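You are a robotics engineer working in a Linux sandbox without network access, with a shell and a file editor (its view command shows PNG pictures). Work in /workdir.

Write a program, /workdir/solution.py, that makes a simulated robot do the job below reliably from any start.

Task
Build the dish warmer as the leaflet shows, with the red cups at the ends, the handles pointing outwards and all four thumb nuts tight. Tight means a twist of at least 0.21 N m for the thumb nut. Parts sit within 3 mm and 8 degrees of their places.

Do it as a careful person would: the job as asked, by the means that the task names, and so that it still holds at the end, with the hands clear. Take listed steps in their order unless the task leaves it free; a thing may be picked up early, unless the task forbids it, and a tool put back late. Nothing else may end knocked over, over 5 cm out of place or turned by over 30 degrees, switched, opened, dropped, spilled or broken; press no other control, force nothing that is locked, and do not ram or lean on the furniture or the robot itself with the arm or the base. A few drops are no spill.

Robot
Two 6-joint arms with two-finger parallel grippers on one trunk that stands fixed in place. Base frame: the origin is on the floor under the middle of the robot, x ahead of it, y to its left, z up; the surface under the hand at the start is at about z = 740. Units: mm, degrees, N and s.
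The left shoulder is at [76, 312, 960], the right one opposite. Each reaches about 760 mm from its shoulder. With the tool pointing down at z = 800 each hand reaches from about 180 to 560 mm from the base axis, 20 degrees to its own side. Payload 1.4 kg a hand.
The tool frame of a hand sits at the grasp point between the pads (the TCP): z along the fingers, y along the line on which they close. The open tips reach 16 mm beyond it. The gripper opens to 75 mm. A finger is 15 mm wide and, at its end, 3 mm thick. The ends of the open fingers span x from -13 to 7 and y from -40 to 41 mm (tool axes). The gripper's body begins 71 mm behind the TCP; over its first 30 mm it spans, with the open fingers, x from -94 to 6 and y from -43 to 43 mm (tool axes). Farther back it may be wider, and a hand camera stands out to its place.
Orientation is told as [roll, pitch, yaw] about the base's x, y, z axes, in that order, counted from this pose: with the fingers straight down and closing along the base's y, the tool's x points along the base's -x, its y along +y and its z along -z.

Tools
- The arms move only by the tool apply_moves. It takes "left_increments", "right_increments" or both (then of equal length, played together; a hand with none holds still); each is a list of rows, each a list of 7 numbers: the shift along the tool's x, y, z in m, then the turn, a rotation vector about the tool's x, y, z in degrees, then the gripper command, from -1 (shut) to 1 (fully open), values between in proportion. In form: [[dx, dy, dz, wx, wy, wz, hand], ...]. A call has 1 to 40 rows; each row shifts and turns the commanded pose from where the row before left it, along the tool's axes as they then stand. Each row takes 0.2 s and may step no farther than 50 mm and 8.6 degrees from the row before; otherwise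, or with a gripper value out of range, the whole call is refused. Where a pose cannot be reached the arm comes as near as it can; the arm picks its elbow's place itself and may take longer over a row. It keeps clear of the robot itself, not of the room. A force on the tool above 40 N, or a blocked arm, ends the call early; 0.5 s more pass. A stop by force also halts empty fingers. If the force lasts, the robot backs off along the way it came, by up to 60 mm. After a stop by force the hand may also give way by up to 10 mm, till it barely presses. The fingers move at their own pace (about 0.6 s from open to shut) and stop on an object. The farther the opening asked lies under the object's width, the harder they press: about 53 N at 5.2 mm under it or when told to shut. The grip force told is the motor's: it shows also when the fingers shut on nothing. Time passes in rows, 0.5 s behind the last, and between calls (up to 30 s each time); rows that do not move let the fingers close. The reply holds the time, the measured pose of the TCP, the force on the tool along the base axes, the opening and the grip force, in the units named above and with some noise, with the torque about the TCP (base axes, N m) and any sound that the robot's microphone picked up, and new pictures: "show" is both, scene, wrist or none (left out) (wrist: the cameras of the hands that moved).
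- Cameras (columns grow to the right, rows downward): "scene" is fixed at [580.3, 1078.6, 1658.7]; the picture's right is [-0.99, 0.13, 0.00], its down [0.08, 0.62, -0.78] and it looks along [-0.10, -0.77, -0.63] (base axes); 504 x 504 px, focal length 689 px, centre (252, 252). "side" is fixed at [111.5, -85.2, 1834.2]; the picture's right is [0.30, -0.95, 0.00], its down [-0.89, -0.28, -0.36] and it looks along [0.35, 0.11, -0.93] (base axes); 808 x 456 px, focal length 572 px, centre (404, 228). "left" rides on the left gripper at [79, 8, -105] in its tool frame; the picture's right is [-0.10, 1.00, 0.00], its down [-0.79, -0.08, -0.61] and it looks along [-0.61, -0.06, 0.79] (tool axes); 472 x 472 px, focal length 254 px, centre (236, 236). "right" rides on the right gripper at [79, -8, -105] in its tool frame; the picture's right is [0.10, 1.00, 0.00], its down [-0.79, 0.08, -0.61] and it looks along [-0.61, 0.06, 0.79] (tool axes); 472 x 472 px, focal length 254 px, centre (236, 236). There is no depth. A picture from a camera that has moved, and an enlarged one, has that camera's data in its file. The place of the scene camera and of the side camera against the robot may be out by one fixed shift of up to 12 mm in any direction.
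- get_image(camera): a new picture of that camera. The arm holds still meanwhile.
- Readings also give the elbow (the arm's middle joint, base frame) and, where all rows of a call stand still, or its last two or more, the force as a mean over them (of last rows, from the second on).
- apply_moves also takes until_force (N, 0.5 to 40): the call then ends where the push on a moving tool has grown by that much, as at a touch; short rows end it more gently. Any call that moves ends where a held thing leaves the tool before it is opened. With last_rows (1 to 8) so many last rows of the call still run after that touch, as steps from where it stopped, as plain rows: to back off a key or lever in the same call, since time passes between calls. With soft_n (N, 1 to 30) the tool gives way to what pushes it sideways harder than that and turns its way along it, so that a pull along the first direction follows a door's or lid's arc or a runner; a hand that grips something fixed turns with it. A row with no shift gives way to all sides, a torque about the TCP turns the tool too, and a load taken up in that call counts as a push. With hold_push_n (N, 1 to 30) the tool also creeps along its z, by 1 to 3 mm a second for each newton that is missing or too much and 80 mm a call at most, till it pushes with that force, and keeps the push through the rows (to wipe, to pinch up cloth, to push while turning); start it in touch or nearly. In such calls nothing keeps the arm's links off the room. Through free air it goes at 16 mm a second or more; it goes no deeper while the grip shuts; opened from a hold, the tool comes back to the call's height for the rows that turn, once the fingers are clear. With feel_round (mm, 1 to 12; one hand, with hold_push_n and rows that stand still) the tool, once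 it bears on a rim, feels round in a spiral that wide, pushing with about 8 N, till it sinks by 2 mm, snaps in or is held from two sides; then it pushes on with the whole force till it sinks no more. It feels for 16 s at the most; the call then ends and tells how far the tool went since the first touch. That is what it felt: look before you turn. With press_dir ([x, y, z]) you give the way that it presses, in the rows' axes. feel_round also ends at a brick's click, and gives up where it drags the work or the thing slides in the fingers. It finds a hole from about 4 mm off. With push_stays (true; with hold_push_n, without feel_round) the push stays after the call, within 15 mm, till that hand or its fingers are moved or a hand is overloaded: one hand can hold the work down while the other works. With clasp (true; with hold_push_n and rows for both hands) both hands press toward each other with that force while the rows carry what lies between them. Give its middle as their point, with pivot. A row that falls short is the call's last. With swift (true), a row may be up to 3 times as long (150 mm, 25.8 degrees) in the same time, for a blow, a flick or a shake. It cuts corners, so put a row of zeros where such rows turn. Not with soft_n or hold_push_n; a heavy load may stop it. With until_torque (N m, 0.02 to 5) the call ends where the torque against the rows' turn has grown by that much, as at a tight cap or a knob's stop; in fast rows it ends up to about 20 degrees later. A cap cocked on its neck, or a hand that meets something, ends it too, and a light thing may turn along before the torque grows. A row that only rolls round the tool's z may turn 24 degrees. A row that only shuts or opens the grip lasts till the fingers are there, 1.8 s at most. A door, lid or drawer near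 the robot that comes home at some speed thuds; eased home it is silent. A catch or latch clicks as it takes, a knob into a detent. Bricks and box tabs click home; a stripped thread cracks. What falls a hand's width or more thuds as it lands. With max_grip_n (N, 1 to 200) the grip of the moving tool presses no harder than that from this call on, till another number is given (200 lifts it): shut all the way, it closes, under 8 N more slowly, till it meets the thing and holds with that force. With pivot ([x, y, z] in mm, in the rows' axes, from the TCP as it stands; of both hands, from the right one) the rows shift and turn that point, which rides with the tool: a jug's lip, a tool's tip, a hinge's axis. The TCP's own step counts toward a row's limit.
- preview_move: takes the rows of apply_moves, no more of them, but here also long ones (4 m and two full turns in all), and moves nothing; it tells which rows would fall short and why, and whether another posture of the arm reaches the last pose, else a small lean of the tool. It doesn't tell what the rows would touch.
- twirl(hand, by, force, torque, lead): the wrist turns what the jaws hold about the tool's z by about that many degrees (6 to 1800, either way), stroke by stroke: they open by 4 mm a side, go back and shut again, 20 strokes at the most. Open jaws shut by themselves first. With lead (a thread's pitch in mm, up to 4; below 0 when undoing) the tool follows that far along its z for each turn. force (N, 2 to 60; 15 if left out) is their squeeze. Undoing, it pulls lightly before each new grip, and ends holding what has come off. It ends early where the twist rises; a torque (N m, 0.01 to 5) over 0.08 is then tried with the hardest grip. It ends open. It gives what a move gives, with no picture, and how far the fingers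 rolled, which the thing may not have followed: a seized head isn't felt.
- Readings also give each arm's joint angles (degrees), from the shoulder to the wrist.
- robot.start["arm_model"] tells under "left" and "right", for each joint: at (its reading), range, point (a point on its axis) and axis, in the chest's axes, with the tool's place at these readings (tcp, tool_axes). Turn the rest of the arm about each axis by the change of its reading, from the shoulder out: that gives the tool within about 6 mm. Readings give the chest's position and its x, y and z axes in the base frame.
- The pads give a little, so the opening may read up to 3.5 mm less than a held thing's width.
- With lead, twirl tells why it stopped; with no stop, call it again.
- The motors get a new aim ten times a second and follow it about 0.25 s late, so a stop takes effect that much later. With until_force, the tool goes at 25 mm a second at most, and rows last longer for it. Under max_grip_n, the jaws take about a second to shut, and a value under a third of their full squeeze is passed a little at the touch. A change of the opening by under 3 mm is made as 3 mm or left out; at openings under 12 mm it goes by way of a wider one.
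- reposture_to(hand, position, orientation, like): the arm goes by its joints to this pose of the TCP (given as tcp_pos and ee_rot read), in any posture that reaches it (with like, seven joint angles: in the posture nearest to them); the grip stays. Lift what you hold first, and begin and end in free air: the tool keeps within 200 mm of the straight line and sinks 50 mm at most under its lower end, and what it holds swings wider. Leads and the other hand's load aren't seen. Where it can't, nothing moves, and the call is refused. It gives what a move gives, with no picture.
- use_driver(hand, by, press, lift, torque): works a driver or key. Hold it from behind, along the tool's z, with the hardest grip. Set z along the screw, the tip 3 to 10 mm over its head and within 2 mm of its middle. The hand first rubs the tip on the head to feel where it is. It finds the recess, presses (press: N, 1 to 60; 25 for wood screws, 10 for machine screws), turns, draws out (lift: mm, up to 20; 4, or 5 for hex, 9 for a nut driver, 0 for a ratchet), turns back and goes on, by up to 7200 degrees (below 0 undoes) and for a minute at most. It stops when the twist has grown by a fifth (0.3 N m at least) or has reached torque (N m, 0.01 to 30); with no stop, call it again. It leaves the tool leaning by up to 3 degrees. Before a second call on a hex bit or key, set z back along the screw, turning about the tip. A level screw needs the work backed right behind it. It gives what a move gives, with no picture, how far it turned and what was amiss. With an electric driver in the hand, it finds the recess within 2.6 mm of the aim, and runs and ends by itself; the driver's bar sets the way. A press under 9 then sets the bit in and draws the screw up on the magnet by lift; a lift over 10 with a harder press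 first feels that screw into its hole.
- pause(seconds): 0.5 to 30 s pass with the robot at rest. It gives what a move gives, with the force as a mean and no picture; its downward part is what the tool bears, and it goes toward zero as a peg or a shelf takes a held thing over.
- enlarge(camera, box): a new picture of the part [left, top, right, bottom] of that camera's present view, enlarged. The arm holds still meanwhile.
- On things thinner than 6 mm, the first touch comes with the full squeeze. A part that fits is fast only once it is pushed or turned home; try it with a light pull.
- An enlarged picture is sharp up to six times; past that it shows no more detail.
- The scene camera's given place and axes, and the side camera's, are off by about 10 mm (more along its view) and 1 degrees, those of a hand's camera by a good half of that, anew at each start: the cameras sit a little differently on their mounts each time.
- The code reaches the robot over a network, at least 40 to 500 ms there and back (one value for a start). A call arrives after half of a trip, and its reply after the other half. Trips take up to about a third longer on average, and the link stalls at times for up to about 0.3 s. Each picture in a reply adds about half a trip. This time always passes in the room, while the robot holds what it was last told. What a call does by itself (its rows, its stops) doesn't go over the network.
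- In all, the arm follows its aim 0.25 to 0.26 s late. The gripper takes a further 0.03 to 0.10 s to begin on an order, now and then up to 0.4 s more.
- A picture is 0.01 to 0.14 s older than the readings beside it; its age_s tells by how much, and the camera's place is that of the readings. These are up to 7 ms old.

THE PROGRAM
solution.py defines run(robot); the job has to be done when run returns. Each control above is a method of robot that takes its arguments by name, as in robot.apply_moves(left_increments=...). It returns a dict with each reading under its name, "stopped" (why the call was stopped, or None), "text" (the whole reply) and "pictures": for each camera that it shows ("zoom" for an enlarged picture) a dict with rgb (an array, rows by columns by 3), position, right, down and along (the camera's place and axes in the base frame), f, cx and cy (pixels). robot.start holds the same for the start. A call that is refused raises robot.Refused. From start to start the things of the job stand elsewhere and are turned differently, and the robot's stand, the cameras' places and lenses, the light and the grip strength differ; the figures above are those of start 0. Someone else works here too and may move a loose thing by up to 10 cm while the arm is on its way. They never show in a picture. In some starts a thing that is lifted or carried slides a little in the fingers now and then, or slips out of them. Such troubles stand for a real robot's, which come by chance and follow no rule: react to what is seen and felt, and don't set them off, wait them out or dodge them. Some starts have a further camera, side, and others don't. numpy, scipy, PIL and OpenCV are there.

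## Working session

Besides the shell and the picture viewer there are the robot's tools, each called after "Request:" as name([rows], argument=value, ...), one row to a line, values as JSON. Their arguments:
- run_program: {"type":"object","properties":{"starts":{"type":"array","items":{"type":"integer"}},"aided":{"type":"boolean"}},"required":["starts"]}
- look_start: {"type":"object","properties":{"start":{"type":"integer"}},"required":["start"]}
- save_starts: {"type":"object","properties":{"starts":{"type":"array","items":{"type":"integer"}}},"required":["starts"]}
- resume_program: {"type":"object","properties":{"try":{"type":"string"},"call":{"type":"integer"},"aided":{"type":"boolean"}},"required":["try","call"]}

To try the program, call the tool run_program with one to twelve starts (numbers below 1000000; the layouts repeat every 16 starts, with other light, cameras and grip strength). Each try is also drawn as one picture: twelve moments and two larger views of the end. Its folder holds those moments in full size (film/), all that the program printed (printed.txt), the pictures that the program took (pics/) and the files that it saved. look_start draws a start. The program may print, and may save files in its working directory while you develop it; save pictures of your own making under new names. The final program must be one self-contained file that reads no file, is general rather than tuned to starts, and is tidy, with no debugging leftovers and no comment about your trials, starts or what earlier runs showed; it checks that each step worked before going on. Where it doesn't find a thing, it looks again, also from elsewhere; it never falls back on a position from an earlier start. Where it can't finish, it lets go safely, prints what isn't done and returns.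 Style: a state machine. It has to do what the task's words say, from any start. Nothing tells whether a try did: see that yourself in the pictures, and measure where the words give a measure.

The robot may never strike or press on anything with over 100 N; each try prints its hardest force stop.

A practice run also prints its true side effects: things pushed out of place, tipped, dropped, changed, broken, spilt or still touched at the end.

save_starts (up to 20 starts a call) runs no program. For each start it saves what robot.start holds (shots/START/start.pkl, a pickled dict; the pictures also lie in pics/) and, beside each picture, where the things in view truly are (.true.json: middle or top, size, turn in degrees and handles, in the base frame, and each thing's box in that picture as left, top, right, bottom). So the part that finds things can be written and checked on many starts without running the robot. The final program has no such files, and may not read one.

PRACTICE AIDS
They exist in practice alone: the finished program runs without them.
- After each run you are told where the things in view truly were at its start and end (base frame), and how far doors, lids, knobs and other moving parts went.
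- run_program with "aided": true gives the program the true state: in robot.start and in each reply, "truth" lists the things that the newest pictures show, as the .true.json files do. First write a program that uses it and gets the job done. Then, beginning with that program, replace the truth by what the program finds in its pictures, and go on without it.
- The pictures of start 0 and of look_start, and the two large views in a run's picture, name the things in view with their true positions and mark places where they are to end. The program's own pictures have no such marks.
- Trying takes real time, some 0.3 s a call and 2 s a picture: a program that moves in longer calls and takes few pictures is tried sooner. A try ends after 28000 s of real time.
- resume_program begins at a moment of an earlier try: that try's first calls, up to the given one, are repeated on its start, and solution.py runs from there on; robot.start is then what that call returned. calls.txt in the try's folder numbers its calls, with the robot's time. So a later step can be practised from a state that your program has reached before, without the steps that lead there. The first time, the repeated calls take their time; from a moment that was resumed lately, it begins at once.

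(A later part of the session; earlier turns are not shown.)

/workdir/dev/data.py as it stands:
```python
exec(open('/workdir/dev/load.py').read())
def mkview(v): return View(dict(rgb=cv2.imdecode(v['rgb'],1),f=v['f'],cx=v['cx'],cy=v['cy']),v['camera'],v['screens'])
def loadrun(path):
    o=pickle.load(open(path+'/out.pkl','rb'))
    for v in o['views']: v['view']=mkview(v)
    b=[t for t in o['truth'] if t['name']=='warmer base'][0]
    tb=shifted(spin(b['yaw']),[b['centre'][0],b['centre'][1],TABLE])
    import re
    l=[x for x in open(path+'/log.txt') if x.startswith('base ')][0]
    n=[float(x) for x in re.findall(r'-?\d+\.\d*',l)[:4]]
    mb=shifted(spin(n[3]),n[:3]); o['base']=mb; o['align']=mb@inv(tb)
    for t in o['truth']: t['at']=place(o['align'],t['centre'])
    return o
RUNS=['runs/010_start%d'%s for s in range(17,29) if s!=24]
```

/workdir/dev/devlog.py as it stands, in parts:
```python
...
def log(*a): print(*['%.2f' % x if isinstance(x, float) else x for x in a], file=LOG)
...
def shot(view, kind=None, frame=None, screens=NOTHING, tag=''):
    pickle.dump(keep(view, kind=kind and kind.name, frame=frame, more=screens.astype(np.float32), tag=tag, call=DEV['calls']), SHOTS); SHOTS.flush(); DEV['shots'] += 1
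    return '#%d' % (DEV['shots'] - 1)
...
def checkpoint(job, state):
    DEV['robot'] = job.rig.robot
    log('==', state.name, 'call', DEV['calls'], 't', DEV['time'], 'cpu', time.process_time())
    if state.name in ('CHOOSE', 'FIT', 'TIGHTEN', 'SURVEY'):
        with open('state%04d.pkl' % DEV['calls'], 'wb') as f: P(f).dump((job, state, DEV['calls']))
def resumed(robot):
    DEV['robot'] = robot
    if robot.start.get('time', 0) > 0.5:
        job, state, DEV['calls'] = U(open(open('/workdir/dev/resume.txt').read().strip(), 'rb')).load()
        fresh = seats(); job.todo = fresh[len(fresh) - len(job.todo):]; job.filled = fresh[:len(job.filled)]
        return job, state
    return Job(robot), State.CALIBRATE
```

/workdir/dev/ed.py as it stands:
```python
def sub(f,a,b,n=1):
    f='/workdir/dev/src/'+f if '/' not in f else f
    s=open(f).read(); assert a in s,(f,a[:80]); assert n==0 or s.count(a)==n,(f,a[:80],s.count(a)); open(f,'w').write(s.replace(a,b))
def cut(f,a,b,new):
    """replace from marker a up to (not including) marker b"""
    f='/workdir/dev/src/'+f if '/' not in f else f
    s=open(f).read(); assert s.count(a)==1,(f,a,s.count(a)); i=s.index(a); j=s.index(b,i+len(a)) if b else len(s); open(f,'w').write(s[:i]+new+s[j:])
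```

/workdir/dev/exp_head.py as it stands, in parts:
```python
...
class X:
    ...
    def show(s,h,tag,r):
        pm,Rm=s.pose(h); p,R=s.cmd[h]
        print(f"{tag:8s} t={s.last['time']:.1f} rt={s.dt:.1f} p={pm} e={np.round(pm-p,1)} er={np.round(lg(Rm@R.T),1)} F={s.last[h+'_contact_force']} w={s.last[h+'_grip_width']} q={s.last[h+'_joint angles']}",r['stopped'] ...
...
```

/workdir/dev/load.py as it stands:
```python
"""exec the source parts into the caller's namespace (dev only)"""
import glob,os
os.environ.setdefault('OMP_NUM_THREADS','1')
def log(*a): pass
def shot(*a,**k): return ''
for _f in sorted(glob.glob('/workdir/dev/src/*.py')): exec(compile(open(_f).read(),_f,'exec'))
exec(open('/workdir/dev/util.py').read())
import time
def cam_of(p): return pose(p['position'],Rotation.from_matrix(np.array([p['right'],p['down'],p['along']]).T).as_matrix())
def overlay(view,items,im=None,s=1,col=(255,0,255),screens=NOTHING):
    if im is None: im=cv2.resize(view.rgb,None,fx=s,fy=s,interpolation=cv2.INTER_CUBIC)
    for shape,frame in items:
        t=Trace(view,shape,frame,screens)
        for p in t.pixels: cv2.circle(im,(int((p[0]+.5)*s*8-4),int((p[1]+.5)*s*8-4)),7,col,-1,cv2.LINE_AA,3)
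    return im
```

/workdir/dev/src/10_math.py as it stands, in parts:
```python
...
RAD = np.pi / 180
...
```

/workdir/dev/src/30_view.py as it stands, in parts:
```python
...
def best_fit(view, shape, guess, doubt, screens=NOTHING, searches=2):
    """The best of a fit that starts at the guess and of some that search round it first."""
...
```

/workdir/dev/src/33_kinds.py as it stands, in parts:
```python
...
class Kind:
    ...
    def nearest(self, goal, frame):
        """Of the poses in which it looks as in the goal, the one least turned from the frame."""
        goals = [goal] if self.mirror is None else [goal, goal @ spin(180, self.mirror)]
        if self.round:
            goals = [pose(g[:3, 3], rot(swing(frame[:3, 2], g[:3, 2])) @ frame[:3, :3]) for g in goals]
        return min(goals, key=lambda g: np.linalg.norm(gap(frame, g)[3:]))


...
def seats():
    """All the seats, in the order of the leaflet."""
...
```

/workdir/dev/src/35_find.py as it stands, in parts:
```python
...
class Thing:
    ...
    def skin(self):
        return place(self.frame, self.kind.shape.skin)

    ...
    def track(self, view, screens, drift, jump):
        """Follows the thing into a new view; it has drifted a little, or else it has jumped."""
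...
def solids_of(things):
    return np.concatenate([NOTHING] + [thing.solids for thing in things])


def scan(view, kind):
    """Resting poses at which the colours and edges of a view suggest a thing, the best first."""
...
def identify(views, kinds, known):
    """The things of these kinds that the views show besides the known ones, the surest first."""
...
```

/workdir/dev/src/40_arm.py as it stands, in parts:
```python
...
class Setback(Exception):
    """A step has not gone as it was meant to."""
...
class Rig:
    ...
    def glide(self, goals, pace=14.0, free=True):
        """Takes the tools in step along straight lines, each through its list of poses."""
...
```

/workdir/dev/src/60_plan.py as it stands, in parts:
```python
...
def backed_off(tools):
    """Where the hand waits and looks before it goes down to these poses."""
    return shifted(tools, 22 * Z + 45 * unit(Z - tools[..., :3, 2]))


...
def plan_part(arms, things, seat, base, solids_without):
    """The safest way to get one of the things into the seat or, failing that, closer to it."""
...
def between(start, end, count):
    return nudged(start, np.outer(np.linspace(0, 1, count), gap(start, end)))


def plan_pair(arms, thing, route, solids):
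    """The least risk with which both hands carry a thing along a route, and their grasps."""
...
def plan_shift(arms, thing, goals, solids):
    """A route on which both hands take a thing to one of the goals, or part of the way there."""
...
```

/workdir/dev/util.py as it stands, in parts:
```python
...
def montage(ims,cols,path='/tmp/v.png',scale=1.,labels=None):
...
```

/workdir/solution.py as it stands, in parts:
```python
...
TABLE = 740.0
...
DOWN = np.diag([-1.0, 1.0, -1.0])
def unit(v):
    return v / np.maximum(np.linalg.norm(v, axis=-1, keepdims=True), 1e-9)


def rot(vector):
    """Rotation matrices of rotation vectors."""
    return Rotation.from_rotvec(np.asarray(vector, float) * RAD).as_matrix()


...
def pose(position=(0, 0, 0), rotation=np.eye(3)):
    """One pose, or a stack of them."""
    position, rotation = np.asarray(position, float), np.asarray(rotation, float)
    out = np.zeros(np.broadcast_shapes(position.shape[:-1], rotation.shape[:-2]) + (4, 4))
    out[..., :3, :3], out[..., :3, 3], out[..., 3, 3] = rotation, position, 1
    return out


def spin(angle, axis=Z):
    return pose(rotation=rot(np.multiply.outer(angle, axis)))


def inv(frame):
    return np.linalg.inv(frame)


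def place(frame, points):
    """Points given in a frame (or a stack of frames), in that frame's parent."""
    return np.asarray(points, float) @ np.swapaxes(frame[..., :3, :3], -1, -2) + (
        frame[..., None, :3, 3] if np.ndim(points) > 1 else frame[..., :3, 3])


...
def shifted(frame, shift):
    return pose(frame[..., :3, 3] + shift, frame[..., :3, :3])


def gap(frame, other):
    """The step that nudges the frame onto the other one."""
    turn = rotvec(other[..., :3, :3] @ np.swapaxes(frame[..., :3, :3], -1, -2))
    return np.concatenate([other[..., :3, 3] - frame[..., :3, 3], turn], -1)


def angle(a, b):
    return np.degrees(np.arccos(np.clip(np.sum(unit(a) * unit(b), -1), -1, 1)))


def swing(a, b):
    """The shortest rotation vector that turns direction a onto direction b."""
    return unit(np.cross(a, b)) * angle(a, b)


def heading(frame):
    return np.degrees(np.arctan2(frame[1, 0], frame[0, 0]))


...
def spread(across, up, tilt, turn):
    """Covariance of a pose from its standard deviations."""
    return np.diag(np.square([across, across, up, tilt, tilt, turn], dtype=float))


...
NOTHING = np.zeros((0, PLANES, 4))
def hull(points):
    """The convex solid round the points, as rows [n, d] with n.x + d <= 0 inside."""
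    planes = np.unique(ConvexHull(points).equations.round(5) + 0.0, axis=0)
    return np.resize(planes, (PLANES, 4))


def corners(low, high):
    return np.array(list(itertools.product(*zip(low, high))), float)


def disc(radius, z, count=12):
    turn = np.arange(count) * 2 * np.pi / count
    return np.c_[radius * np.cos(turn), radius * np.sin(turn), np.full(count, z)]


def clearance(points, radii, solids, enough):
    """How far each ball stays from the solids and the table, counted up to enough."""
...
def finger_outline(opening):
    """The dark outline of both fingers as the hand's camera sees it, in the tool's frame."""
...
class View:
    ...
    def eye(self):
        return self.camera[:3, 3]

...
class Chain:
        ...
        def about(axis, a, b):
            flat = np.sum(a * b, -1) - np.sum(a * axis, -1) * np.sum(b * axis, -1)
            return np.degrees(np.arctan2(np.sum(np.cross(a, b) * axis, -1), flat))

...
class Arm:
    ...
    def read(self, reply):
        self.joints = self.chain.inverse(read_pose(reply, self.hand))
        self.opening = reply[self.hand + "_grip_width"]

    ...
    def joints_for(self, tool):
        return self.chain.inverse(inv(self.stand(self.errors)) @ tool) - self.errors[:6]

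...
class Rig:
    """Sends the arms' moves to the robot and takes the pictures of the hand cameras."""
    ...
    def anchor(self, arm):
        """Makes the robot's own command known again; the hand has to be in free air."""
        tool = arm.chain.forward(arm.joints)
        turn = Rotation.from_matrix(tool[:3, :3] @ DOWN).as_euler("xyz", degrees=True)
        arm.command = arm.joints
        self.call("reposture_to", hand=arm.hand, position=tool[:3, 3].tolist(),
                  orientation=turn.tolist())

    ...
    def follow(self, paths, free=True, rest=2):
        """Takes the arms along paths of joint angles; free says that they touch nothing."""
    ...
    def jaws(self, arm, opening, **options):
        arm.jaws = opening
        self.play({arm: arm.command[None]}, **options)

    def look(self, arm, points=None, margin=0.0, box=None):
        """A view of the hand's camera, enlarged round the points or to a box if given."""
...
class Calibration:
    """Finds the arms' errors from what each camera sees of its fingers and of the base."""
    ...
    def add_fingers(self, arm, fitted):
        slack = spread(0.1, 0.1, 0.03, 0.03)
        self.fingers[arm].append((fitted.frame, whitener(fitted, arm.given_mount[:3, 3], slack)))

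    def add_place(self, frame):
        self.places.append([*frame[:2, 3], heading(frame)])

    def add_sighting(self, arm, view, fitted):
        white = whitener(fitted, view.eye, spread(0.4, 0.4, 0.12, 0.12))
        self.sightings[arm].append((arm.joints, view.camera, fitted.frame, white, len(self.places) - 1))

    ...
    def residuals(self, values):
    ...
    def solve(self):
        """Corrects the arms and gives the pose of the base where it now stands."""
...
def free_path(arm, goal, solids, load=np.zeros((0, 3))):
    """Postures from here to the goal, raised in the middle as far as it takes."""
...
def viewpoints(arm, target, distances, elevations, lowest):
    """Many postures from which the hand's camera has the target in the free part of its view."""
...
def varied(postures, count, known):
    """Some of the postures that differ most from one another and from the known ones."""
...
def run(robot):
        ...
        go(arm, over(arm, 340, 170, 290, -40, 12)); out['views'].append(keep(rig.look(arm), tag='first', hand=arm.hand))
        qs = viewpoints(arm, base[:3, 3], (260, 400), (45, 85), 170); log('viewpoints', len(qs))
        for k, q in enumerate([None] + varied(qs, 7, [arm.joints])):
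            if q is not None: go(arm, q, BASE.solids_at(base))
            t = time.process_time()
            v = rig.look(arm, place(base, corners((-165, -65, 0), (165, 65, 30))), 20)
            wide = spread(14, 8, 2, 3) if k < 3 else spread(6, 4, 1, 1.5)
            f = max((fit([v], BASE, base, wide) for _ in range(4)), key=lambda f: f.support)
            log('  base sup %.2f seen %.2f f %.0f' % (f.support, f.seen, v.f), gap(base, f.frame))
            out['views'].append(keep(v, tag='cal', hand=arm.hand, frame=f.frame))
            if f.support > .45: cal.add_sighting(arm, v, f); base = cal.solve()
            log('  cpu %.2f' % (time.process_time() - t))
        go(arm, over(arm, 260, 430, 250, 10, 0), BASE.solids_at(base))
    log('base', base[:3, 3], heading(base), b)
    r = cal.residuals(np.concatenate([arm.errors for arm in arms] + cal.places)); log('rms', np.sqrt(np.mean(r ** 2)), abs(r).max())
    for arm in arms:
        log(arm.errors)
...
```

```bash
cd /workdir; cat > dev/src/70_job.py <<'E'


# ---------------------------------------------------------------- the job

class State(Enum):
    CALIBRATE = auto()
    SURVEY = auto()
    CHOOSE = auto()
    SHIFT = auto()
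    PICK = auto()
    LIFT_GRID = auto()
    SET_DOWN = auto()
    FIT = auto()
    TIGHTEN = auto()
    CHECK = auto()
    RECOVER = auto()
    GIVE_UP = auto()
    DONE = auto()


# The robot's own trunk and the leaflet at the far edge of the table.
WALLS = np.array([hull(corners((-200, -400, 0), (125, 400, 1400))),
                  hull(corners((750, -330, 0), (900, 330, 1000)))])

# Poses of the left hand as x, y, height, yaw and forward tilt; the right hand mirrors them.
PARK = (260, 430, 250, 10, 0)
LOOKOUTS = [(340, 170, 290, -40, 12), (300, 120, 280, -75, 0), (380, 280, 280, 0, 15)]
SURVEYS = [(400, 240, 270, 8, 24), (390, 440, 250, -12, 16), (300, 330, 270, 0, -3),
           (440, 150, 230, 35, 20), (440, 500, 220, -40, 20), (290, 130, 260, -25, 0),
           (270, 450, 250, 15, -10), (480, 330, 200, 0, 20)]
TILES = ((0, 0, 256, 256), (216, 0, 472, 256))

ROUGH = spread(5, 3, 3, 3)         # between what was seen from afar and what is seen close by
MOVED = spread(25, 5, 8, 25)
CREEP = spread(0.4, 0.4, 0.15, 0.15)
SLIP = spread(0.15, 0.15, 0.5, 0.5)
SLID = spread(4, 4, 8, 8)


def over(arm, x, y, height, yaw, tilt):
    return pose([x, y * arm.side, TABLE + height], rot(yaw * arm.side * Z) @ rot(-tilt * Y) @ DOWN)


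def levelled(thing):
    """The pose of a thing with a slight lean, which only the errors of sight give it, taken out."""
    axis = thing.frame[:3, 2]
    for wanted in (Z, -Z, unit(axis * [1, 1, 0])):
        if angle(axis, wanted) < (6 if thing.kind.round else 2.5):
            return pose(thing.frame[:3, 3], rot(swing(axis, wanted)) @ thing.frame[:3, :3])
    return thing.frame


class Job:
    def __init__(self, robot):
        self.rig = Rig(robot)
        self.arms = list(self.rig.arms.values())
        self.base, self.loose = None, []
        self.todo, self.filled = seats(), []
        self.bases = {}    # the base as each hand's camera sees it from where it is
        self.plan, self.setbacks = None, 0

    # ---- what stands where

    def seated(self, base=None):
        return [Thing(seat.kind, (base or self.base).frame @ seat.frame) for seat in self.filled]

    def solids(self, without=None):
        things = [thing for thing in [self.base, *self.loose] if thing and thing is not without]
        riders = self.seated() if without is not self.base else []
        return np.concatenate([solids_of(things + riders), WALLS])

    def settle(self, thing):
        """Sets a thing that was seen a little over or under its support down on it."""
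        thing.frame = levelled(thing)
        boards = solids_of(other for other in self.loose if other.kind in BOARDS and other is not thing)
        flat = min(angle(thing.frame[:3, 2], Z) % 90, -angle(thing.frame[:3, 2], Z) % 90) < 0.1
        middle = np.r_[thing.skin.mean(0)[:2], TABLE + 4][None]
        floor = TABLE + (8 if flat and clearance(middle, 0, boards, 1, -np.inf)[0] < 0 else 0)
        height = thing.skin[:, 2].min() - floor
        if abs(height) < 9:
            thing.frame = shifted(thing.frame, -height * Z)

    # ---- going places

    def go(self, arm, joints):
        self.rig.follow({arm: free_path(arm, joints, self.solids())})

    def park(self, arm):
        joints = arm.joints_for(over(arm, *PARK))
        if abs(joints - arm.joints).max() > 8:
            self.go(arm, joints)

    def travel(self, arm, tool):
        for other in self.arms:
            if other is not arm:
                self.park(other)
        self.go(arm, arm.joints_for(tool))

    # ---- calibration

    def calibrate(self):
        calibration = Calibration(self.arms)
        for arm in self.arms:
            self.rig.anchor(arm)
            self.go(arm, arm.joints_for(over(arm, *PARK)))
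            for opening in (49, 30):
                self.rig.jaws({arm: opening})
                view = self.rig.look(arm, box=(116, 170, 356, 410))
                view.camera, view.screens = arm.given_mount, NOTHING
                fitted = best_fit(view, finger_outline(arm.opening), np.eye(4), spread(7, 7, 0.6, 0.6), searches=4)
                log('fingers', fitted.support, fitted.frame[:3, 3])  #dev
                if fitted.support > 0.6:
                    calibration.add_fingers(arm, fitted)
            arm.jaws = 0
        calibration.solve()
        for arm in self.arms:
            self.find_base(arm, calibration)
            postures = viewpoints(arm, self.base.frame[:3, 3], (260, 400), (45, 85), 170)
            for joints in varied(postures, 7, [arm.joints]):
                self.go(arm, joints)
                self.sight_base(arm, self.rig.look(arm, self.base.skin, 10), calibration)
            if len(calibration.sightings[arm]) < 5:
                raise Setback("the base could not be made out")
        log('base', self.base.frame[:3, 3], heading(self.base.frame), 'rms', float(np.sqrt(np.mean(calibration.residuals(np.concatenate([arm.errors for arm in self.arms] + calibration.places)) ** 2))), *[arm.errors for arm in self.arms])  #dev
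        return State.SURVEY

    def find_base(self, arm, calibration):
        for lookout in LOOKOUTS:
            self.travel(arm, over(arm, *lookout))
            view = self.rig.look(arm)
            guesses = scan(view, BASE)[:4]
            guesses += [guess @ pose((0, 24, 0)) @ spin(180) for guess in guesses[:2]]
            fits = [best_fit(view, BASE.shape, guess, spread(10, 12, 3, 3)) for guess in guesses]
            fitted = max(fits, key=lambda fitted: fitted.merit, default=None)
            log('find base', [(round(f.support, 2), round(f.seen, 2)) for f in fits], fitted and shot(view, BASE, fitted.frame))  #dev
            if fitted and fitted.support > 0.6 and fitted.seen > 0.5:
                if not calibration.places:
                    calibration.add_place(fitted.frame)
                calibration.add_sighting(arm, view, fitted)
                self.base = Thing(BASE, calibration.solve(), SLACK)
                return
        raise Setback("the base was not found")

    def sight_base(self, arm, view, calibration):
        for size in (1, 2, 3):
            doubt = about(view.eye, self.base.frame, spread(5, 5, 1.2, 1.2) * size ** 2)
            fitted = best_fit(view, BASE.shape, self.base.frame, doubt, searches=3)
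            log('  sight', size, 'sup %.2f seen %.2f' % (fitted.support, fitted.seen), gap(self.base.frame, fitted.frame))  #dev
            if fitted.support > 0.62:
                calibration.add_sighting(arm, view, fitted)
                self.base.frame = calibration.solve()
                return

    # ---- finding the parts

    def missing(self, kind):
        """How many things of a kind are neither seated nor surely known to lie somewhere."""
        return kind.count - sum(seat.kind is kind for seat in self.filled) - sum(
            thing.kind is kind and thing.merit > 0.63 for thing in self.loose)

    def survey(self):
        views = []
        for round_, lookouts in enumerate((SURVEYS[:3], SURVEYS[3:6], SURVEYS[6:])):
            for arm in self.arms[::1 if round_ % 2 else -1]:
                arm.jaws = 0
                for lookout in lookouts:
                    self.travel(arm, over(arm, *lookout))
                    views += [self.rig.look(arm, box=box) for box in TILES]
                    shot(views[-2], tag='survey'); shot(views[-1], tag='survey')  #dev
            kinds = [kind for kind in PARTS + BOARDS if self.missing(kind)]
            self.loose = [thing for thing in self.loose if thing.kind not in kinds or thing.merit > 0.63]
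            found = identify(views, kinds, [self.base, *self.seated(), *self.loose])
            self.loose += found
            for thing in sorted(found, key=lambda thing: thing.kind not in BOARDS):
                self.settle(thing)
                log('  found', thing.kind.name, thing.merit, thing.frame[:3, 3].round(), 'tilt %.0f head %.0f' % (angle(thing.frame[:3, 2], Z), heading(thing.frame)))  #dev
            if not any(self.missing(kind) for kind in PARTS):
                break
        return State.CHOOSE

    # ---- what to do next

    def choose(self):
        if not self.todo:
            return State.DONE
        if len(self.filled) >= DEV.get('stop', 99): return State.DONE  #dev
        x, y = self.base.frame[:2, 3]
        if not (250 < x < 375 and abs(y) < 60 and abs(abs(heading(self.base.frame)) - 90) < 15):
            return State.SHIFT
        seat = self.todo[0]
        things = [thing for thing in self.loose if thing.kind is seat.kind]
        if not things:
            raise Setback(f"no {seat.kind.name} is in sight")
        if seat.kind is GRID:
            return State.LIFT_GRID
        self.plan = plan_part(self.arms, things, seat, self.base, self.solids)
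        log('  plan', seat.kind.name, self.plan.arm.hand, self.plan.risk, 'direct' if self.plan.direct else 'relay', self.plan.thing.frame[:3, 3], 'lean %.0f/%.0f' % (angle(self.plan.pick[:3, 2], -Z), angle(self.plan.put[:3, 2], -Z)), 'put', self.plan.put[:3, 3])  #dev
        if not np.isfinite(self.plan.risk):
            raise Setback(f"the {seat.kind.name} cannot be reached")
        return State.PICK

    # ---- taking things

    def inspect(self, arm, thing, tool):
        """The thing as the hand's camera sees it, from where it waits to go down to the tool pose."""
        seen = replace(thing, doubt=ROUGH * (0.3 if thing.kind.weight else 1))
        view = self.rig.look(arm, thing.skin if thing.kind.round else tool[None, :3, 3],
                             30 if thing.kind.round else 130)
        if not seen.track(view, self.solids(thing), CREEP, MOVED):
            if thing in self.loose:
                self.loose.remove(thing)
            raise Setback(f"the {thing.kind.name} is not where it was")
        seen.frame = levelled(seen)
        step = gap(tool, seen.frame @ inv(thing.frame) @ tool)
        if np.linalg.norm(step[:3]) > 14 or np.linalg.norm(step[3:]) > 12:
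            thing.frame, thing.merit = seen.frame, seen.merit
            self.settle(thing)
            raise Setback(f"the {thing.kind.name} has moved")
        return seen

    def take(self, thing, tools, width):
        """Brings the open hands down round a thing and shuts them on it."""
        seen, grasps = {}, {arm: inv(thing.frame) @ tool for arm, tool in tools.items()}
        for arm, tool in tools.items():
            arm.jaws = min(width + SPARE, 75)
            if len(tools) == 1:
                self.travel(arm, backed_off(tool))
            else:
                self.go(arm, arm.joints_for(backed_off(tool)))
        for arm, tool in tools.items():
            seen[arm] = self.inspect(arm, thing, tool)
        tools = {arm: seen[arm].frame @ grasps[arm] for arm in tools}
        self.rig.glide({arm: [shifted(tool, 22 * Z), shifted(tool, 10 * Z)] for arm, tool in tools.items()})
        for _ in range(3):
            self.rig.glide({arm: [tool] for arm, tool in tools.items()}, 6, free=False)
            miss = max(np.linalg.norm(gap(arm.tool, tool)[:3]) for arm, tool in tools.items())
            if miss < 2.2:
                break
        if miss > 5:
            raise Setback(f"the fingers do not get down round the {thing.kind.name}")
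        self.rig.jaws(dict.fromkeys(tools, 0))
        log('    gripped', [arm.opening for arm in tools], width)  #dev
        if any(not -5 < arm.opening - width < 3 for arm in tools):
            raise Setback(f"the fingers have missed the {thing.kind.name}")
        for arm in tools:
            arm.load = replace(seen[arm], doubt=spread(2, 1.5, 3, 3) if len(tools) == 1 else spread(2, 1.5, 1, 1))
            arm.burden = thing.kind.weight / len(tools)
        if thing in self.loose:
            self.loose.remove(thing)

    def holders(self):
        return [arm for arm in self.arms if arm.load]

    def carry(self, route, pace=14.0, free=False):
        """Takes the held thing through these poses."""
        self.rig.glide({arm: route @ inv(arm.load.frame) @ arm.tool for arm in self.holders()}, pace, free)

    def let_go(self, rise):
        """Opens the hands that hold something and takes them up and away."""
        arms = self.holders()
        for arm in arms:
            arm.load, arm.burden = None, 0.0
        self.rig.jaws({arm: min(arm.opening + LOOSE + 2, 75) for arm in arms}, relax=True)
        self.rig.glide({arm: [shifted(arm.tool, 10 * Z), shifted(arm.tool, rise * Z)] for arm in arms})

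    def pick(self):
        plan = self.plan
        self.take(plan.thing, {plan.arm: plan.pick}, plan.width)
        self.rig.glide({plan.arm: [shifted(plan.arm.tool, 22 * Z), backed_off(plan.arm.tool)]})
        return State.FIT if plan.direct else State.SET_DOWN

    def see_load(self, arm, view):
        if not arm.load.track(view, self.solids(), SLIP, SLID):
            raise Setback(f"the {arm.load.kind.name} cannot be made out in the hand")
        log('    in hand', *(lambda g: (g[:3, 3], g[:3, 2]))(inv(arm.tool) @ arm.load.frame))  #dev

    def set_down(self):
        arm, thing = self.plan.arm, self.plan.thing
        goal = self.plan.put @ inv(self.plan.pick) @ thing.frame
        self.travel(arm, shifted(self.plan.put, 25 * Z))
        self.see_load(arm, self.rig.look(arm, arm.load.skin, 15))
        goal = thing.kind.nearest(goal, arm.load.frame)
        self.carry(shifted(goal, np.outer([8, -3], Z)), 5)
        thing.frame = arm.load.frame
        self.settle(thing)
        self.loose.append(thing)
        self.let_go(45)
        return State.CHOOSE

    # ---- moving the base and the grid with both hands

    def haul(self, thing, goals):
        risk, grasps, route = plan_shift(self.arms, thing, goals, self.solids(thing))
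        if not np.isfinite(risk):
            raise Setback(f"the {thing.kind.name} cannot be moved")
        log('  haul', risk, route[-1][:3, 3], heading(route[-1]), 'height', route[0][2, 3] - thing.frame[2, 3])  #dev
        self.take(thing, {arm: thing.frame @ grasp for arm, grasp in grasps.items()}, thing.kind.sites[0].width)
        motions = route @ inv(thing.frame)
        starts = {arm: arm.tool for arm in self.arms}
        for part in (motions[:1], motions[:1], motions[1:-1], shifted(motions[-1:], -3 * Z)):
            self.rig.glide({arm: part @ starts[arm] for arm in self.arms}, 8, free=False)
            log('    weight', *[(arm.command - arm.joints, arm.sag(arm.joints)) for arm in self.arms])  #dev
        thing.frame = route[-1]
        if thing is not self.base:
            self.loose.append(thing)
        self.let_go(60)
        arm = self.arms[0]
        seen = replace(thing, doubt=ROUGH)
        if seen.track(self.rig.look(arm), self.solids(thing), CREEP, MOVED):
            thing.frame = seen.frame
            self.settle(thing)

    def shift(self):
        self.haul(self.base, [(shifted(spin(turn), [x, y, TABLE]), abs(x - 320) / 400 + abs(y) / 300)
                              for turn in (-90, 90) for x in range(270, 351, 10) for y in range(-40, 41, 10)])
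        return State.CHOOSE

    def lift_grid(self):
        seat, grid = self.todo[0], next(thing for thing in self.loose if thing.kind is GRID)
        goal = GRID.nearest(self.base.frame @ seat.frame, grid.frame)
        hover = shifted(goal, (seat.entry + 25) * Z)
        route = between(shifted(grid.frame, 30 * Z), hover, 6)
        route[1:, 2, 3] = np.minimum(route[0, 2, 3] + 45 * np.arange(1, 6), hover[2, 3])
        risk, grasps = plan_pair(self.arms, grid, np.concatenate([route, goal[None]]), self.solids(grid))
        log('  grid risk', risk)  #dev
        if risk > 2 * TOO_RISKY:
            self.haul(grid, [(shifted(spin(90), [x, y, TABLE + 6]), abs(x - 520) / 400 + abs(y) / 300)
                             for x in range(470, 581, 10) for y in range(-60, 61, 10)])
            return State.CHOOSE
        self.take(grid, {arm: grid.frame @ grasp for arm, grasp in grasps.items()}, GRID.sites[0].width)
        motions = route @ inv(grid.frame)
        self.rig.glide({arm: motions @ arm.tool for arm in self.arms}, 20, free=False)
        return State.FIT

    # ---- fitting a part into its seat

    def see_base(self, arm, view, drift):
        base = self.bases[arm]
        held = [other.load for other in self.holders()][:1] if not arm.load else [arm.load]
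        screens = solids_of(self.seated(base) + self.loose + held)
        if not base.track(view, screens, drift, spread(10, 3, 1, 4)):
            raise Setback("the base is not where it was")

    def aim(self, arm, height):
        """The tool's pose that holds the part this high over its seat."""
        seat = self.todo[0]
        goal = self.bases[arm].frame @ shifted(seat.frame, height * Z)
        return seat.kind.nearest(goal, arm.load.frame) @ inv(arm.load.frame) @ arm.tool

    def offset(self, arm):
        """From its seat to the underside of the part where the hand holds it."""
        point = np.r_[arm.tool[:2, 3], arm.load.skin[:, 2].min()]
        return (point - place(self.aim(arm, 0) @ inv(arm.tool), point)) @ self.bases[arm].frame[:3, :3]

    def measure(self, arm):
        spot = np.array([arm.tool[:3, 3], arm.tool[:3, 3] - [0, 0, 25]])
        view = self.rig.look(arm, spot, 42 if arm.load.kind.round else 75)
        self.see_load(arm, view)
        self.see_base(arm, view, CREEP)
        log('    offset', self.offset(arm), 'tilt', float(angle(arm.load.frame[:3, 2], self.bases[arm].frame[:3, 2])))  #dev

    def fit_part(self):
        seat, arms = self.todo[0], self.holders()
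        if len(arms) == 1:
            self.travel(arms[0], shifted(self.plan.put, (seat.entry - seat.drop + 25) * Z))
        for arm in arms:
            self.bases[arm] = replace(self.base, doubt=spread(3, 2, 0.6, 0.8))
            self.see_base(arm, self.rig.look(arm), CREEP)
            self.measure(arm)
        depth = min(seat.entry, 6) if seat.kind is not NUT else 2
        for _ in range(6):
            self.rig.glide({arm: [self.aim(arm, seat.entry + 4)] for arm in arms}, 8)
            for arm in arms:
                self.measure(arm)
            if max(np.linalg.norm(self.offset(arm)[:2]) for arm in arms) > 2.5:
                continue
            heights = [seat.entry + 1.5, seat.entry - 7]
            self.rig.glide({arm: [self.aim(arm, h) for h in heights] for arm in arms}, 3, free=False)
            log('    pressed', *[self.offset(arm) for arm in arms])  #dev
            if any(self.offset(arm)[2] > seat.entry - depth / 2 for arm in arms):
                ring = disc(1.8, 0, 8)
                self.rig.glide({arm: shifted(self.aim(arm, heights[1]), np.vstack([ring, ring[:1], 0 * Z]))
                                for arm in arms}, 20, free=False)
                log('    wiggled', *[self.offset(arm) for arm in arms])  #dev
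            for arm in arms:
                self.measure(arm)
            if all(self.offset(arm)[2] < seat.entry - depth / 2 for arm in arms):
                break
        else:
            raise Setback(f"the {seat.kind.name} does not go into its seat")
        if seat.kind is NUT:
            return State.TIGHTEN
        if seat.entry - 7 > seat.drop:
            self.rig.glide({arm: [self.aim(arm, seat.drop)] for arm in arms}, 9, free=False)
            log('    down', *[self.offset(arm) for arm in arms])  #dev
        self.plan = replace(self.plan, arm=arms[0])
        self.let_go(max(seat.entry, 20) + 20)
        return State.CHECK

    def tighten(self):
        return State.GIVE_UP

    def check(self):
        seat, arm = self.todo[0], self.plan.arm
        part = Thing(seat.kind, self.bases[arm].frame @ seat.frame, spread(1.5, 2, 2, 1))
        view = self.rig.look(arm, part.skin, 35)
        self.filled.append(seat)
        self.see_base(arm, view, CREEP * 4)
        self.filled.pop()
        base = self.bases[arm]
        part.frame = base.frame @ seat.frame
        found = part.track(view, solids_of([base] + self.seated(base)), CREEP, SLID)
        step = gap(part.frame, seat.kind.nearest(base.frame @ seat.frame, part.frame))
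        log('  checked', seat.kind.name, found, -step)  #dev
        self.base.frame = levelled(base)
        self.settle(self.base)
        if found and np.linalg.norm(step[:2]) < 2.5 and (abs(step[2]) < 2.5 or seat.kind is LIGHT) and np.linalg.norm(step[3:]) < 6:
            self.filled.append(self.todo.pop(0))
            return State.CHOOSE
        if found:
            self.loose.append(part)
        raise Setback(f"the {seat.kind.name} does not sit right")

    # ---- when something goes wrong

    def recover(self):
        return State.GIVE_UP

    def give_up(self):
        return State.DONE


def run(robot):
    job, state = Job(robot), State.CALIBRATE  #final
    job, state = resumed(robot)  #dev
    steps = {
        State.CALIBRATE: job.calibrate, State.SURVEY: job.survey, State.CHOOSE: job.choose,
        State.SHIFT: job.shift, State.PICK: job.pick, State.LIFT_GRID: job.lift_grid,
        State.SET_DOWN: job.set_down, State.FIT: job.fit_part, State.TIGHTEN: job.tighten,
        State.CHECK: job.check, State.RECOVER: job.recover, State.GIVE_UP: job.give_up,
    }
    while state is not State.DONE:
        checkpoint(job, state)  #dev
        try:
            state = steps[state]()
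        except (Setback, robot.Refused) as setback:
            log('SETBACK', setback)  #dev
            state = State.RECOVER
E
cat > dev/build.sh <<'E'
#!/bin/bash
# build.sh [stop] : dev build (with logging); build.sh final : the tidy program
cd /workdir
if [ "$1" = final ]; then cat dev/src/*.py | grep -v '#dev$' | sed 's/  #final$//' > solution.py
else (cat dev/src/*.py | grep -v '#final$'; cat dev/devlog.py; echo "DEV['stop'] = ${1:-99}"; [ -n "$2" ] && cat $2) > solution.py; fi
python3 -m py_compile solution.py && wc -l solution.py
E
cat > dev/show.py <<'E'
"""show.py RUN n n n [scale] : overlays of logged shots"""
exec(open('/workdir/dev/data.py').read())
import sys,glob
def shots(run):
    f=open(glob.glob('/workdir/runs/%s*/shots.pkl'%run)[0],'rb'); out=[]
    try:
        while True: out.append(pickle.load(f))
    except EOFError: return out
KINDS={k.name:k for k in [BASE]+PARTS}
if __name__=='__main__' and len(sys.argv)>2:
    S=shots(sys.argv[1]); ims=[]; ns=[int(a) for a in sys.argv[2:] if '.' not in a]; sc=[float(a) for a in sys.argv[2:] if '.' in a] or [1.]
    for n in ns:
        s=S[n]; V=mkview(s); ims.append(overlay(V,[(KINDS[s['kind']].shape,s['frame'])] if s['kind'] else [],screens=s['more']))
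    montage(ims,min(len(ims),3 if sc[0]>.8 else 4),labels=ns,scale=sc[0])
E
dev/build.sh 4
```

```text
1966 solution.py
```

Request:
run_program(starts=[17,21])

```text
start 17: the program crashed; ended at 1 s after 1 calls; force stops 0; side effects: none; picture: runs/011_start17/film.png
truly, at the start (base frame, mm): warmer base middle [498.0, -50.0, 792.0], turned -90.0 degrees; top grid middle [637.0, -71.0, 746.0], turned -91.0 degrees; candle cup middle [365.0, 329.0, 750.0], turned -114.0 degrees; tea light middle [536.0, 390.0, 756.0], turned -90.0 degrees; candle cup middle [447.0, 405.0, 758.0], turned -127.0 degrees; tea light middle [532.0, 333.0, 756.0], turned -167.0 degrees; candle cup middle [387.0, 163.0, 750.0], turned 140.0 degrees; tea light middle [536.0, 250.0, 756.0], turned -90.0 degrees; candle cup middle [446.0, 253.0, 758.0], turned -149.0 degrees; tea light middle [536.0, 180.0, 756.0], turned -90.0 degrees; china pillar middle [627.0, 435.0, 767.0], turned -24.0 degrees; china pillar middle [667.0, 355.0, 749.0], turned 96.0 degrees; china pillar middle [642.0, 143.0, 767.0], turned -110.0 degrees; china pillar middle [606.0, 214.0, 775.0], turned 4.0 degrees; wooden handle middle [558.0, -286.0, 756.0], turned -90.0 degrees; wooden handle middle [626.0, -448.0, 756.0], turned 92.0 degrees
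truly, at the end (base frame, mm): warmer base middle [498.0, -50.0, 792.0], turned -90.0 degrees; top grid middle [637.0, -71.0, 746.0], turned -91.0 degrees; candle cup middle [365.0, 329.0, 750.0], turned -114.0 degrees; tea light middle [536.0, 390.0, 756.0], turned -90.0 degrees; candle cup middle [447.0, 405.0, 758.0], turned -127.0 degrees; tea light middle [532.0, 333.0, 756.0], turned -167.0 degrees; candle cup middle [387.0, 163.0, 750.0], turned 140.0 degrees; tea light middle [536.0, 250.0, 756.0], turned -90.0 degrees; candle cup middle [446.0, 253.0, 758.0], turned -149.0 degrees; tea light middle [536.0, 180.0, 756.0], turned -90.0 degrees; china pillar middle [627.0, 435.0, 767.0], turned -24.0 degrees; china pillar middle [667.0, 355.0, 749.0], turned 96.0 degrees; china pillar middle [642.0, 143.0, 767.0], turned -110.0 degrees; china pillar middle [606.0, 214.0, 775.0], turned 4.0 degrees; wooden handle middle [558.0, -286.0, 756.0], turned -90.0 degrees; wooden handle middle [626.0, -448.0, 756.0], turned 92.0 degrees
Traceback (most recent call last):
  File "solution.py", line 1919, in run
    state = steps[state]()
  File "solution.py", line 1580, in calibrate
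    self.go(arm, arm.joints_for(over(arm, *PARK)))
    ~~~~~~~^^^^^^^^^^^^^^^^^^^^^^^^^^^^^^^^^^^^^^^
  File "solution.py", line 1561, in go
    self.rig.follow({arm: free_path(arm, joints, self.solids())})
    ~~~~~~~~~~~~~~~^^^^^^^^^^^^^^^^^^^^^^^^^^^^^^^^^^^^^^^^^^^^^^
  File "solution.py", line 1100, in follow
    self.play({arm: arm.commands(path) for arm, path in paths.items()}, rest=2)
                    ~~~~~~~~~~~~^^^^^^
  File "solution.py", line 1040, in commands
    return path + self.sag(path) + self.friction.lead(np.vstack([ways[0], ways]))
                  ~~~~~~~~^^^^^^
  File "solution.py", line 1018, in sag
    rise = self.chain.forward(joints[..., None, :] + 0.01 * np.eye(6))[..., 2, 3]
           ~~~~~~~~~~~~~~~~~~^^^^^^^^^^^^^^^^^^^^^^^^^^^^^^^^^^^^^^^^^
  File "solution.py", line 897, in forward
    turn = rot(np.multiply.outer(joints[..., k] - self.zero[k], axis))
  File "solution.py", line 32, in rot
    return Rotation.from_rotvec(np.asarray(vector, float) * RAD).as_matrix()
           ~~~~~~~~~~~~~~~~~~~~^^^^^^^^^^^^^^^^^^^^^^^^^^^^^^^^^
  File "scipy/spatial/transform/_rotation.pyx", line 1280, in scipy.spatial.transform._rotation.Rotation.from_rotvec
ValueError: Expected `rot_vec` to have shape (3,) or (N, 3), got (3, 6, 3)

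start 21: the program crashed; ended at 1 s after 1 calls; force stops 0; side effects: none; picture: runs/011_start21/film.png
truly, at the start (base frame, mm): warmer base middle [452.0, 79.0, 792.0], turned -3.0 degrees; top grid middle [703.0, 0.0, 746.0], turned -90.0 degrees; candle cup middle [514.0, 370.0, 758.0], turned -90.0 degrees; tea light middle [586.0, 440.0, 756.0], turned -90.0 degrees; candle cup middle [514.0, 440.0, 758.0], turned -90.0 degrees; tea light middle [586.0, 370.0, 756.0], turned -90.0 degrees; candle cup middle [514.0, 230.0, 758.0], turned -90.0 degrees; tea light middle [586.0, 300.0, 756.0], turned -90.0 degrees; candle cup middle [514.0, 300.0, 758.0], turned -90.0 degrees; tea light middle [586.0, 230.0, 756.0], turned -90.0 degrees; china pillar middle [668.0, 519.0, 749.0], turned -6.0 degrees; china pillar middle [636.0, 382.0, 775.0], turned -51.0 degrees; china pillar middle [661.0, 322.0, 775.0], turned 100.0 degrees; china pillar middle [636.0, 183.0, 767.0], turned 160.0 degrees; wooden handle middle [594.0, -235.0, 756.0], turned -86.0 degrees; wooden handle middle [679.0, -368.0, 755.0], turned -28.0 degrees
truly, at the end (base frame, mm): warmer base middle [452.0, 79.0, 792.0], turned -3.0 degrees; top grid middle [703.0, 0.0, 746.0], turned -90.0 degrees; candle cup middle [514.0, 370.0, 758.0], turned -90.0 degrees; tea light middle [586.0, 440.0, 756.0], turned -90.0 degrees; candle cup middle [514.0, 440.0, 758.0], turned -90.0 degrees; tea light middle [586.0, 370.0, 756.0], turned -90.0 degrees; candle cup middle [514.0, 230.0, 758.0], turned -90.0 degrees; tea light middle [586.0, 300.0, 756.0], turned -90.0 degrees; candle cup middle [514.0, 300.0, 758.0], turned -90.0 degrees; tea light middle [586.0, 230.0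, 756.0], turned -90.0 degrees; china pillar middle [668.0, 519.0, 749.0], turned -6.0 degrees; china pillar middle [636.0, 382.0, 775.0], turned -51.0 degrees; china pillar middle [661.0, 322.0, 775.0], turned 100.0 degrees; china pillar middle [636.0, 183.0, 767.0], turned 160.0 degrees; wooden handle middle [594.0, -235.0, 756.0], turned -86.0 degrees; wooden handle middle [679.0, -368.0, 755.0], turned -28.0 degrees
Traceback (most recent call last):
  File "solution.py", line 1919, in run
    state = steps[state]()
  File "solution.py", line 1580, in calibrate
    self.go(arm, arm.joints_for(over(arm, *PARK)))
    ~~~~~~~^^^^^^^^^^^^^^^^^^^^^^^^^^^^^^^^^^^^^^^
  File "solution.py", line 1561, in go
    self.rig.follow({arm: free_path(arm, joints, self.solids())})
    ~~~~~~~~~~~~~~~^^^^^^^^^^^^^^^^^^^^^^^^^^^^^^^^^^^^^^^^^^^^^^
  File "solution.py", line 1100, in follow
    self.play({arm: arm.commands(path) for arm, path in paths.items()}, rest=2)
                    ~~~~~~~~~~~~^^^^^^
  File "solution.py", line 1040, in commands
    return path + self.sag(path) + self.friction.lead(np.vstack([ways[0], ways]))
                  ~~~~~~~~^^^^^^
  File "solution.py", line 1018, in sag
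    rise = self.chain.forward(joints[..., None, :] + 0.01 * np.eye(6))[..., 2, 3]
           ~~~~~~~~~~~~~~~~~~^^^^^^^^^^^^^^^^^^^^^^^^^^^^^^^^^^^^^^^^^
  File "solution.py", line 897, in forward
    turn = rot(np.multiply.outer(joints[..., k] - self.zero[k], axis))
  File "solution.py", line 32, in rot
    return Rotation.from_rotvec(np.asarray(vector, float) * RAD).as_matrix()
           ~~~~~~~~~~~~~~~~~~~~^^^^^^^^^^^^^^^^^^^^^^^^^^^^^^^^^
  File "scipy/spatial/transform/_rotation.pyx", line 1280, in scipy.spatial.transform._rotation.Rotation.from_rotvec
ValueError: Expected `rot_vec` to have shape (3,) or (N, 3), got (3, 6, 3)
```

```bash
cd /workdir; cat > /tmp/e.py <<'E'
exec(open('/workdir/dev/ed.py').read())
sub('10_math.py','''    return Rotation.from_rotvec(np.asarray(vector, float) * RAD).as_matrix()''','''    matrices = Rotation.from_rotvec(np.reshape(vector, (-1, 3)) * RAD).as_matrix()
    return matrices.reshape(np.shape(vector) + (3,))''')
sub('70_job.py','''            state = State.RECOVER
''','''            state = State.RECOVER
        except Exception:  #dev
            import traceback; log('CRASH', traceback.format_exc()); return  #dev
''')
E
python3 /tmp/e.py; dev/build.sh 4
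```

```text
1969 solution.py
```

Request:
run_program(starts=[21])

```text
start 21: the program ran to its end; ended at 198 s after 87 calls; force stops 0; side effects: none; picture: runs/012_start21/film.png
truly, at the start (base frame, mm): warmer base middle [452.0, 79.0, 792.0], turned -3.0 degrees; top grid middle [703.0, 0.0, 746.0], turned -90.0 degrees; candle cup middle [514.0, 370.0, 758.0], turned -90.0 degrees; tea light middle [586.0, 440.0, 756.0], turned -90.0 degrees; candle cup middle [514.0, 440.0, 758.0], turned -90.0 degrees; tea light middle [586.0, 370.0, 756.0], turned -90.0 degrees; candle cup middle [514.0, 230.0, 758.0], turned -90.0 degrees; tea light middle [586.0, 300.0, 756.0], turned -90.0 degrees; candle cup middle [514.0, 300.0, 758.0], turned -90.0 degrees; tea light middle [586.0, 230.0, 756.0], turned -90.0 degrees; china pillar middle [668.0, 519.0, 749.0], turned -6.0 degrees; china pillar middle [636.0, 382.0, 775.0], turned -51.0 degrees; china pillar middle [661.0, 322.0, 775.0], turned 100.0 degrees; china pillar middle [636.0, 183.0, 767.0], turned 160.0 degrees; wooden handle middle [594.0, -235.0, 756.0], turned -86.0 degrees; wooden handle middle [679.0, -368.0, 755.0], turned -28.0 degrees
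truly, at the end (base frame, mm): warmer base middle [324.0, 2.0, 792.0], turned -86.0 degrees; top grid middle [703.0, 0.0, 746.0], turned -90.0 degrees; candle cup middle [514.0, 370.0, 758.0], turned -90.0 degrees; tea light middle [586.0, 440.0, 756.0], turned -90.0 degrees; candle cup middle [514.0, 440.0, 758.0], turned -90.0 degrees; tea light middle [586.0, 370.0, 756.0], turned -90.0 degrees; candle cup middle [514.0, 230.0, 758.0], turned -90.0 degrees; tea light middle [586.0, 300.0, 756.0], turned -90.0 degrees; candle cup middle [500.0, 294.0, 758.0], turned -84.0 degrees; tea light middle [586.0, 230.0, 756.0], turned -90.0 degrees; china pillar middle [668.0, 519.0, 749.0], turned -6.0 degrees; china pillar middle [636.0, 382.0, 775.0], turned -51.0 degrees; china pillar middle [661.0, 322.0, 775.0], turned 100.0 degrees; china pillar middle [636.0, 183.0, 767.0], turned 160.0 degrees; wooden handle middle [594.0, -235.0, 756.0], turned -86.0 degrees; wooden handle middle [679.0, -368.0, 755.0], turned -28.0 degrees
```

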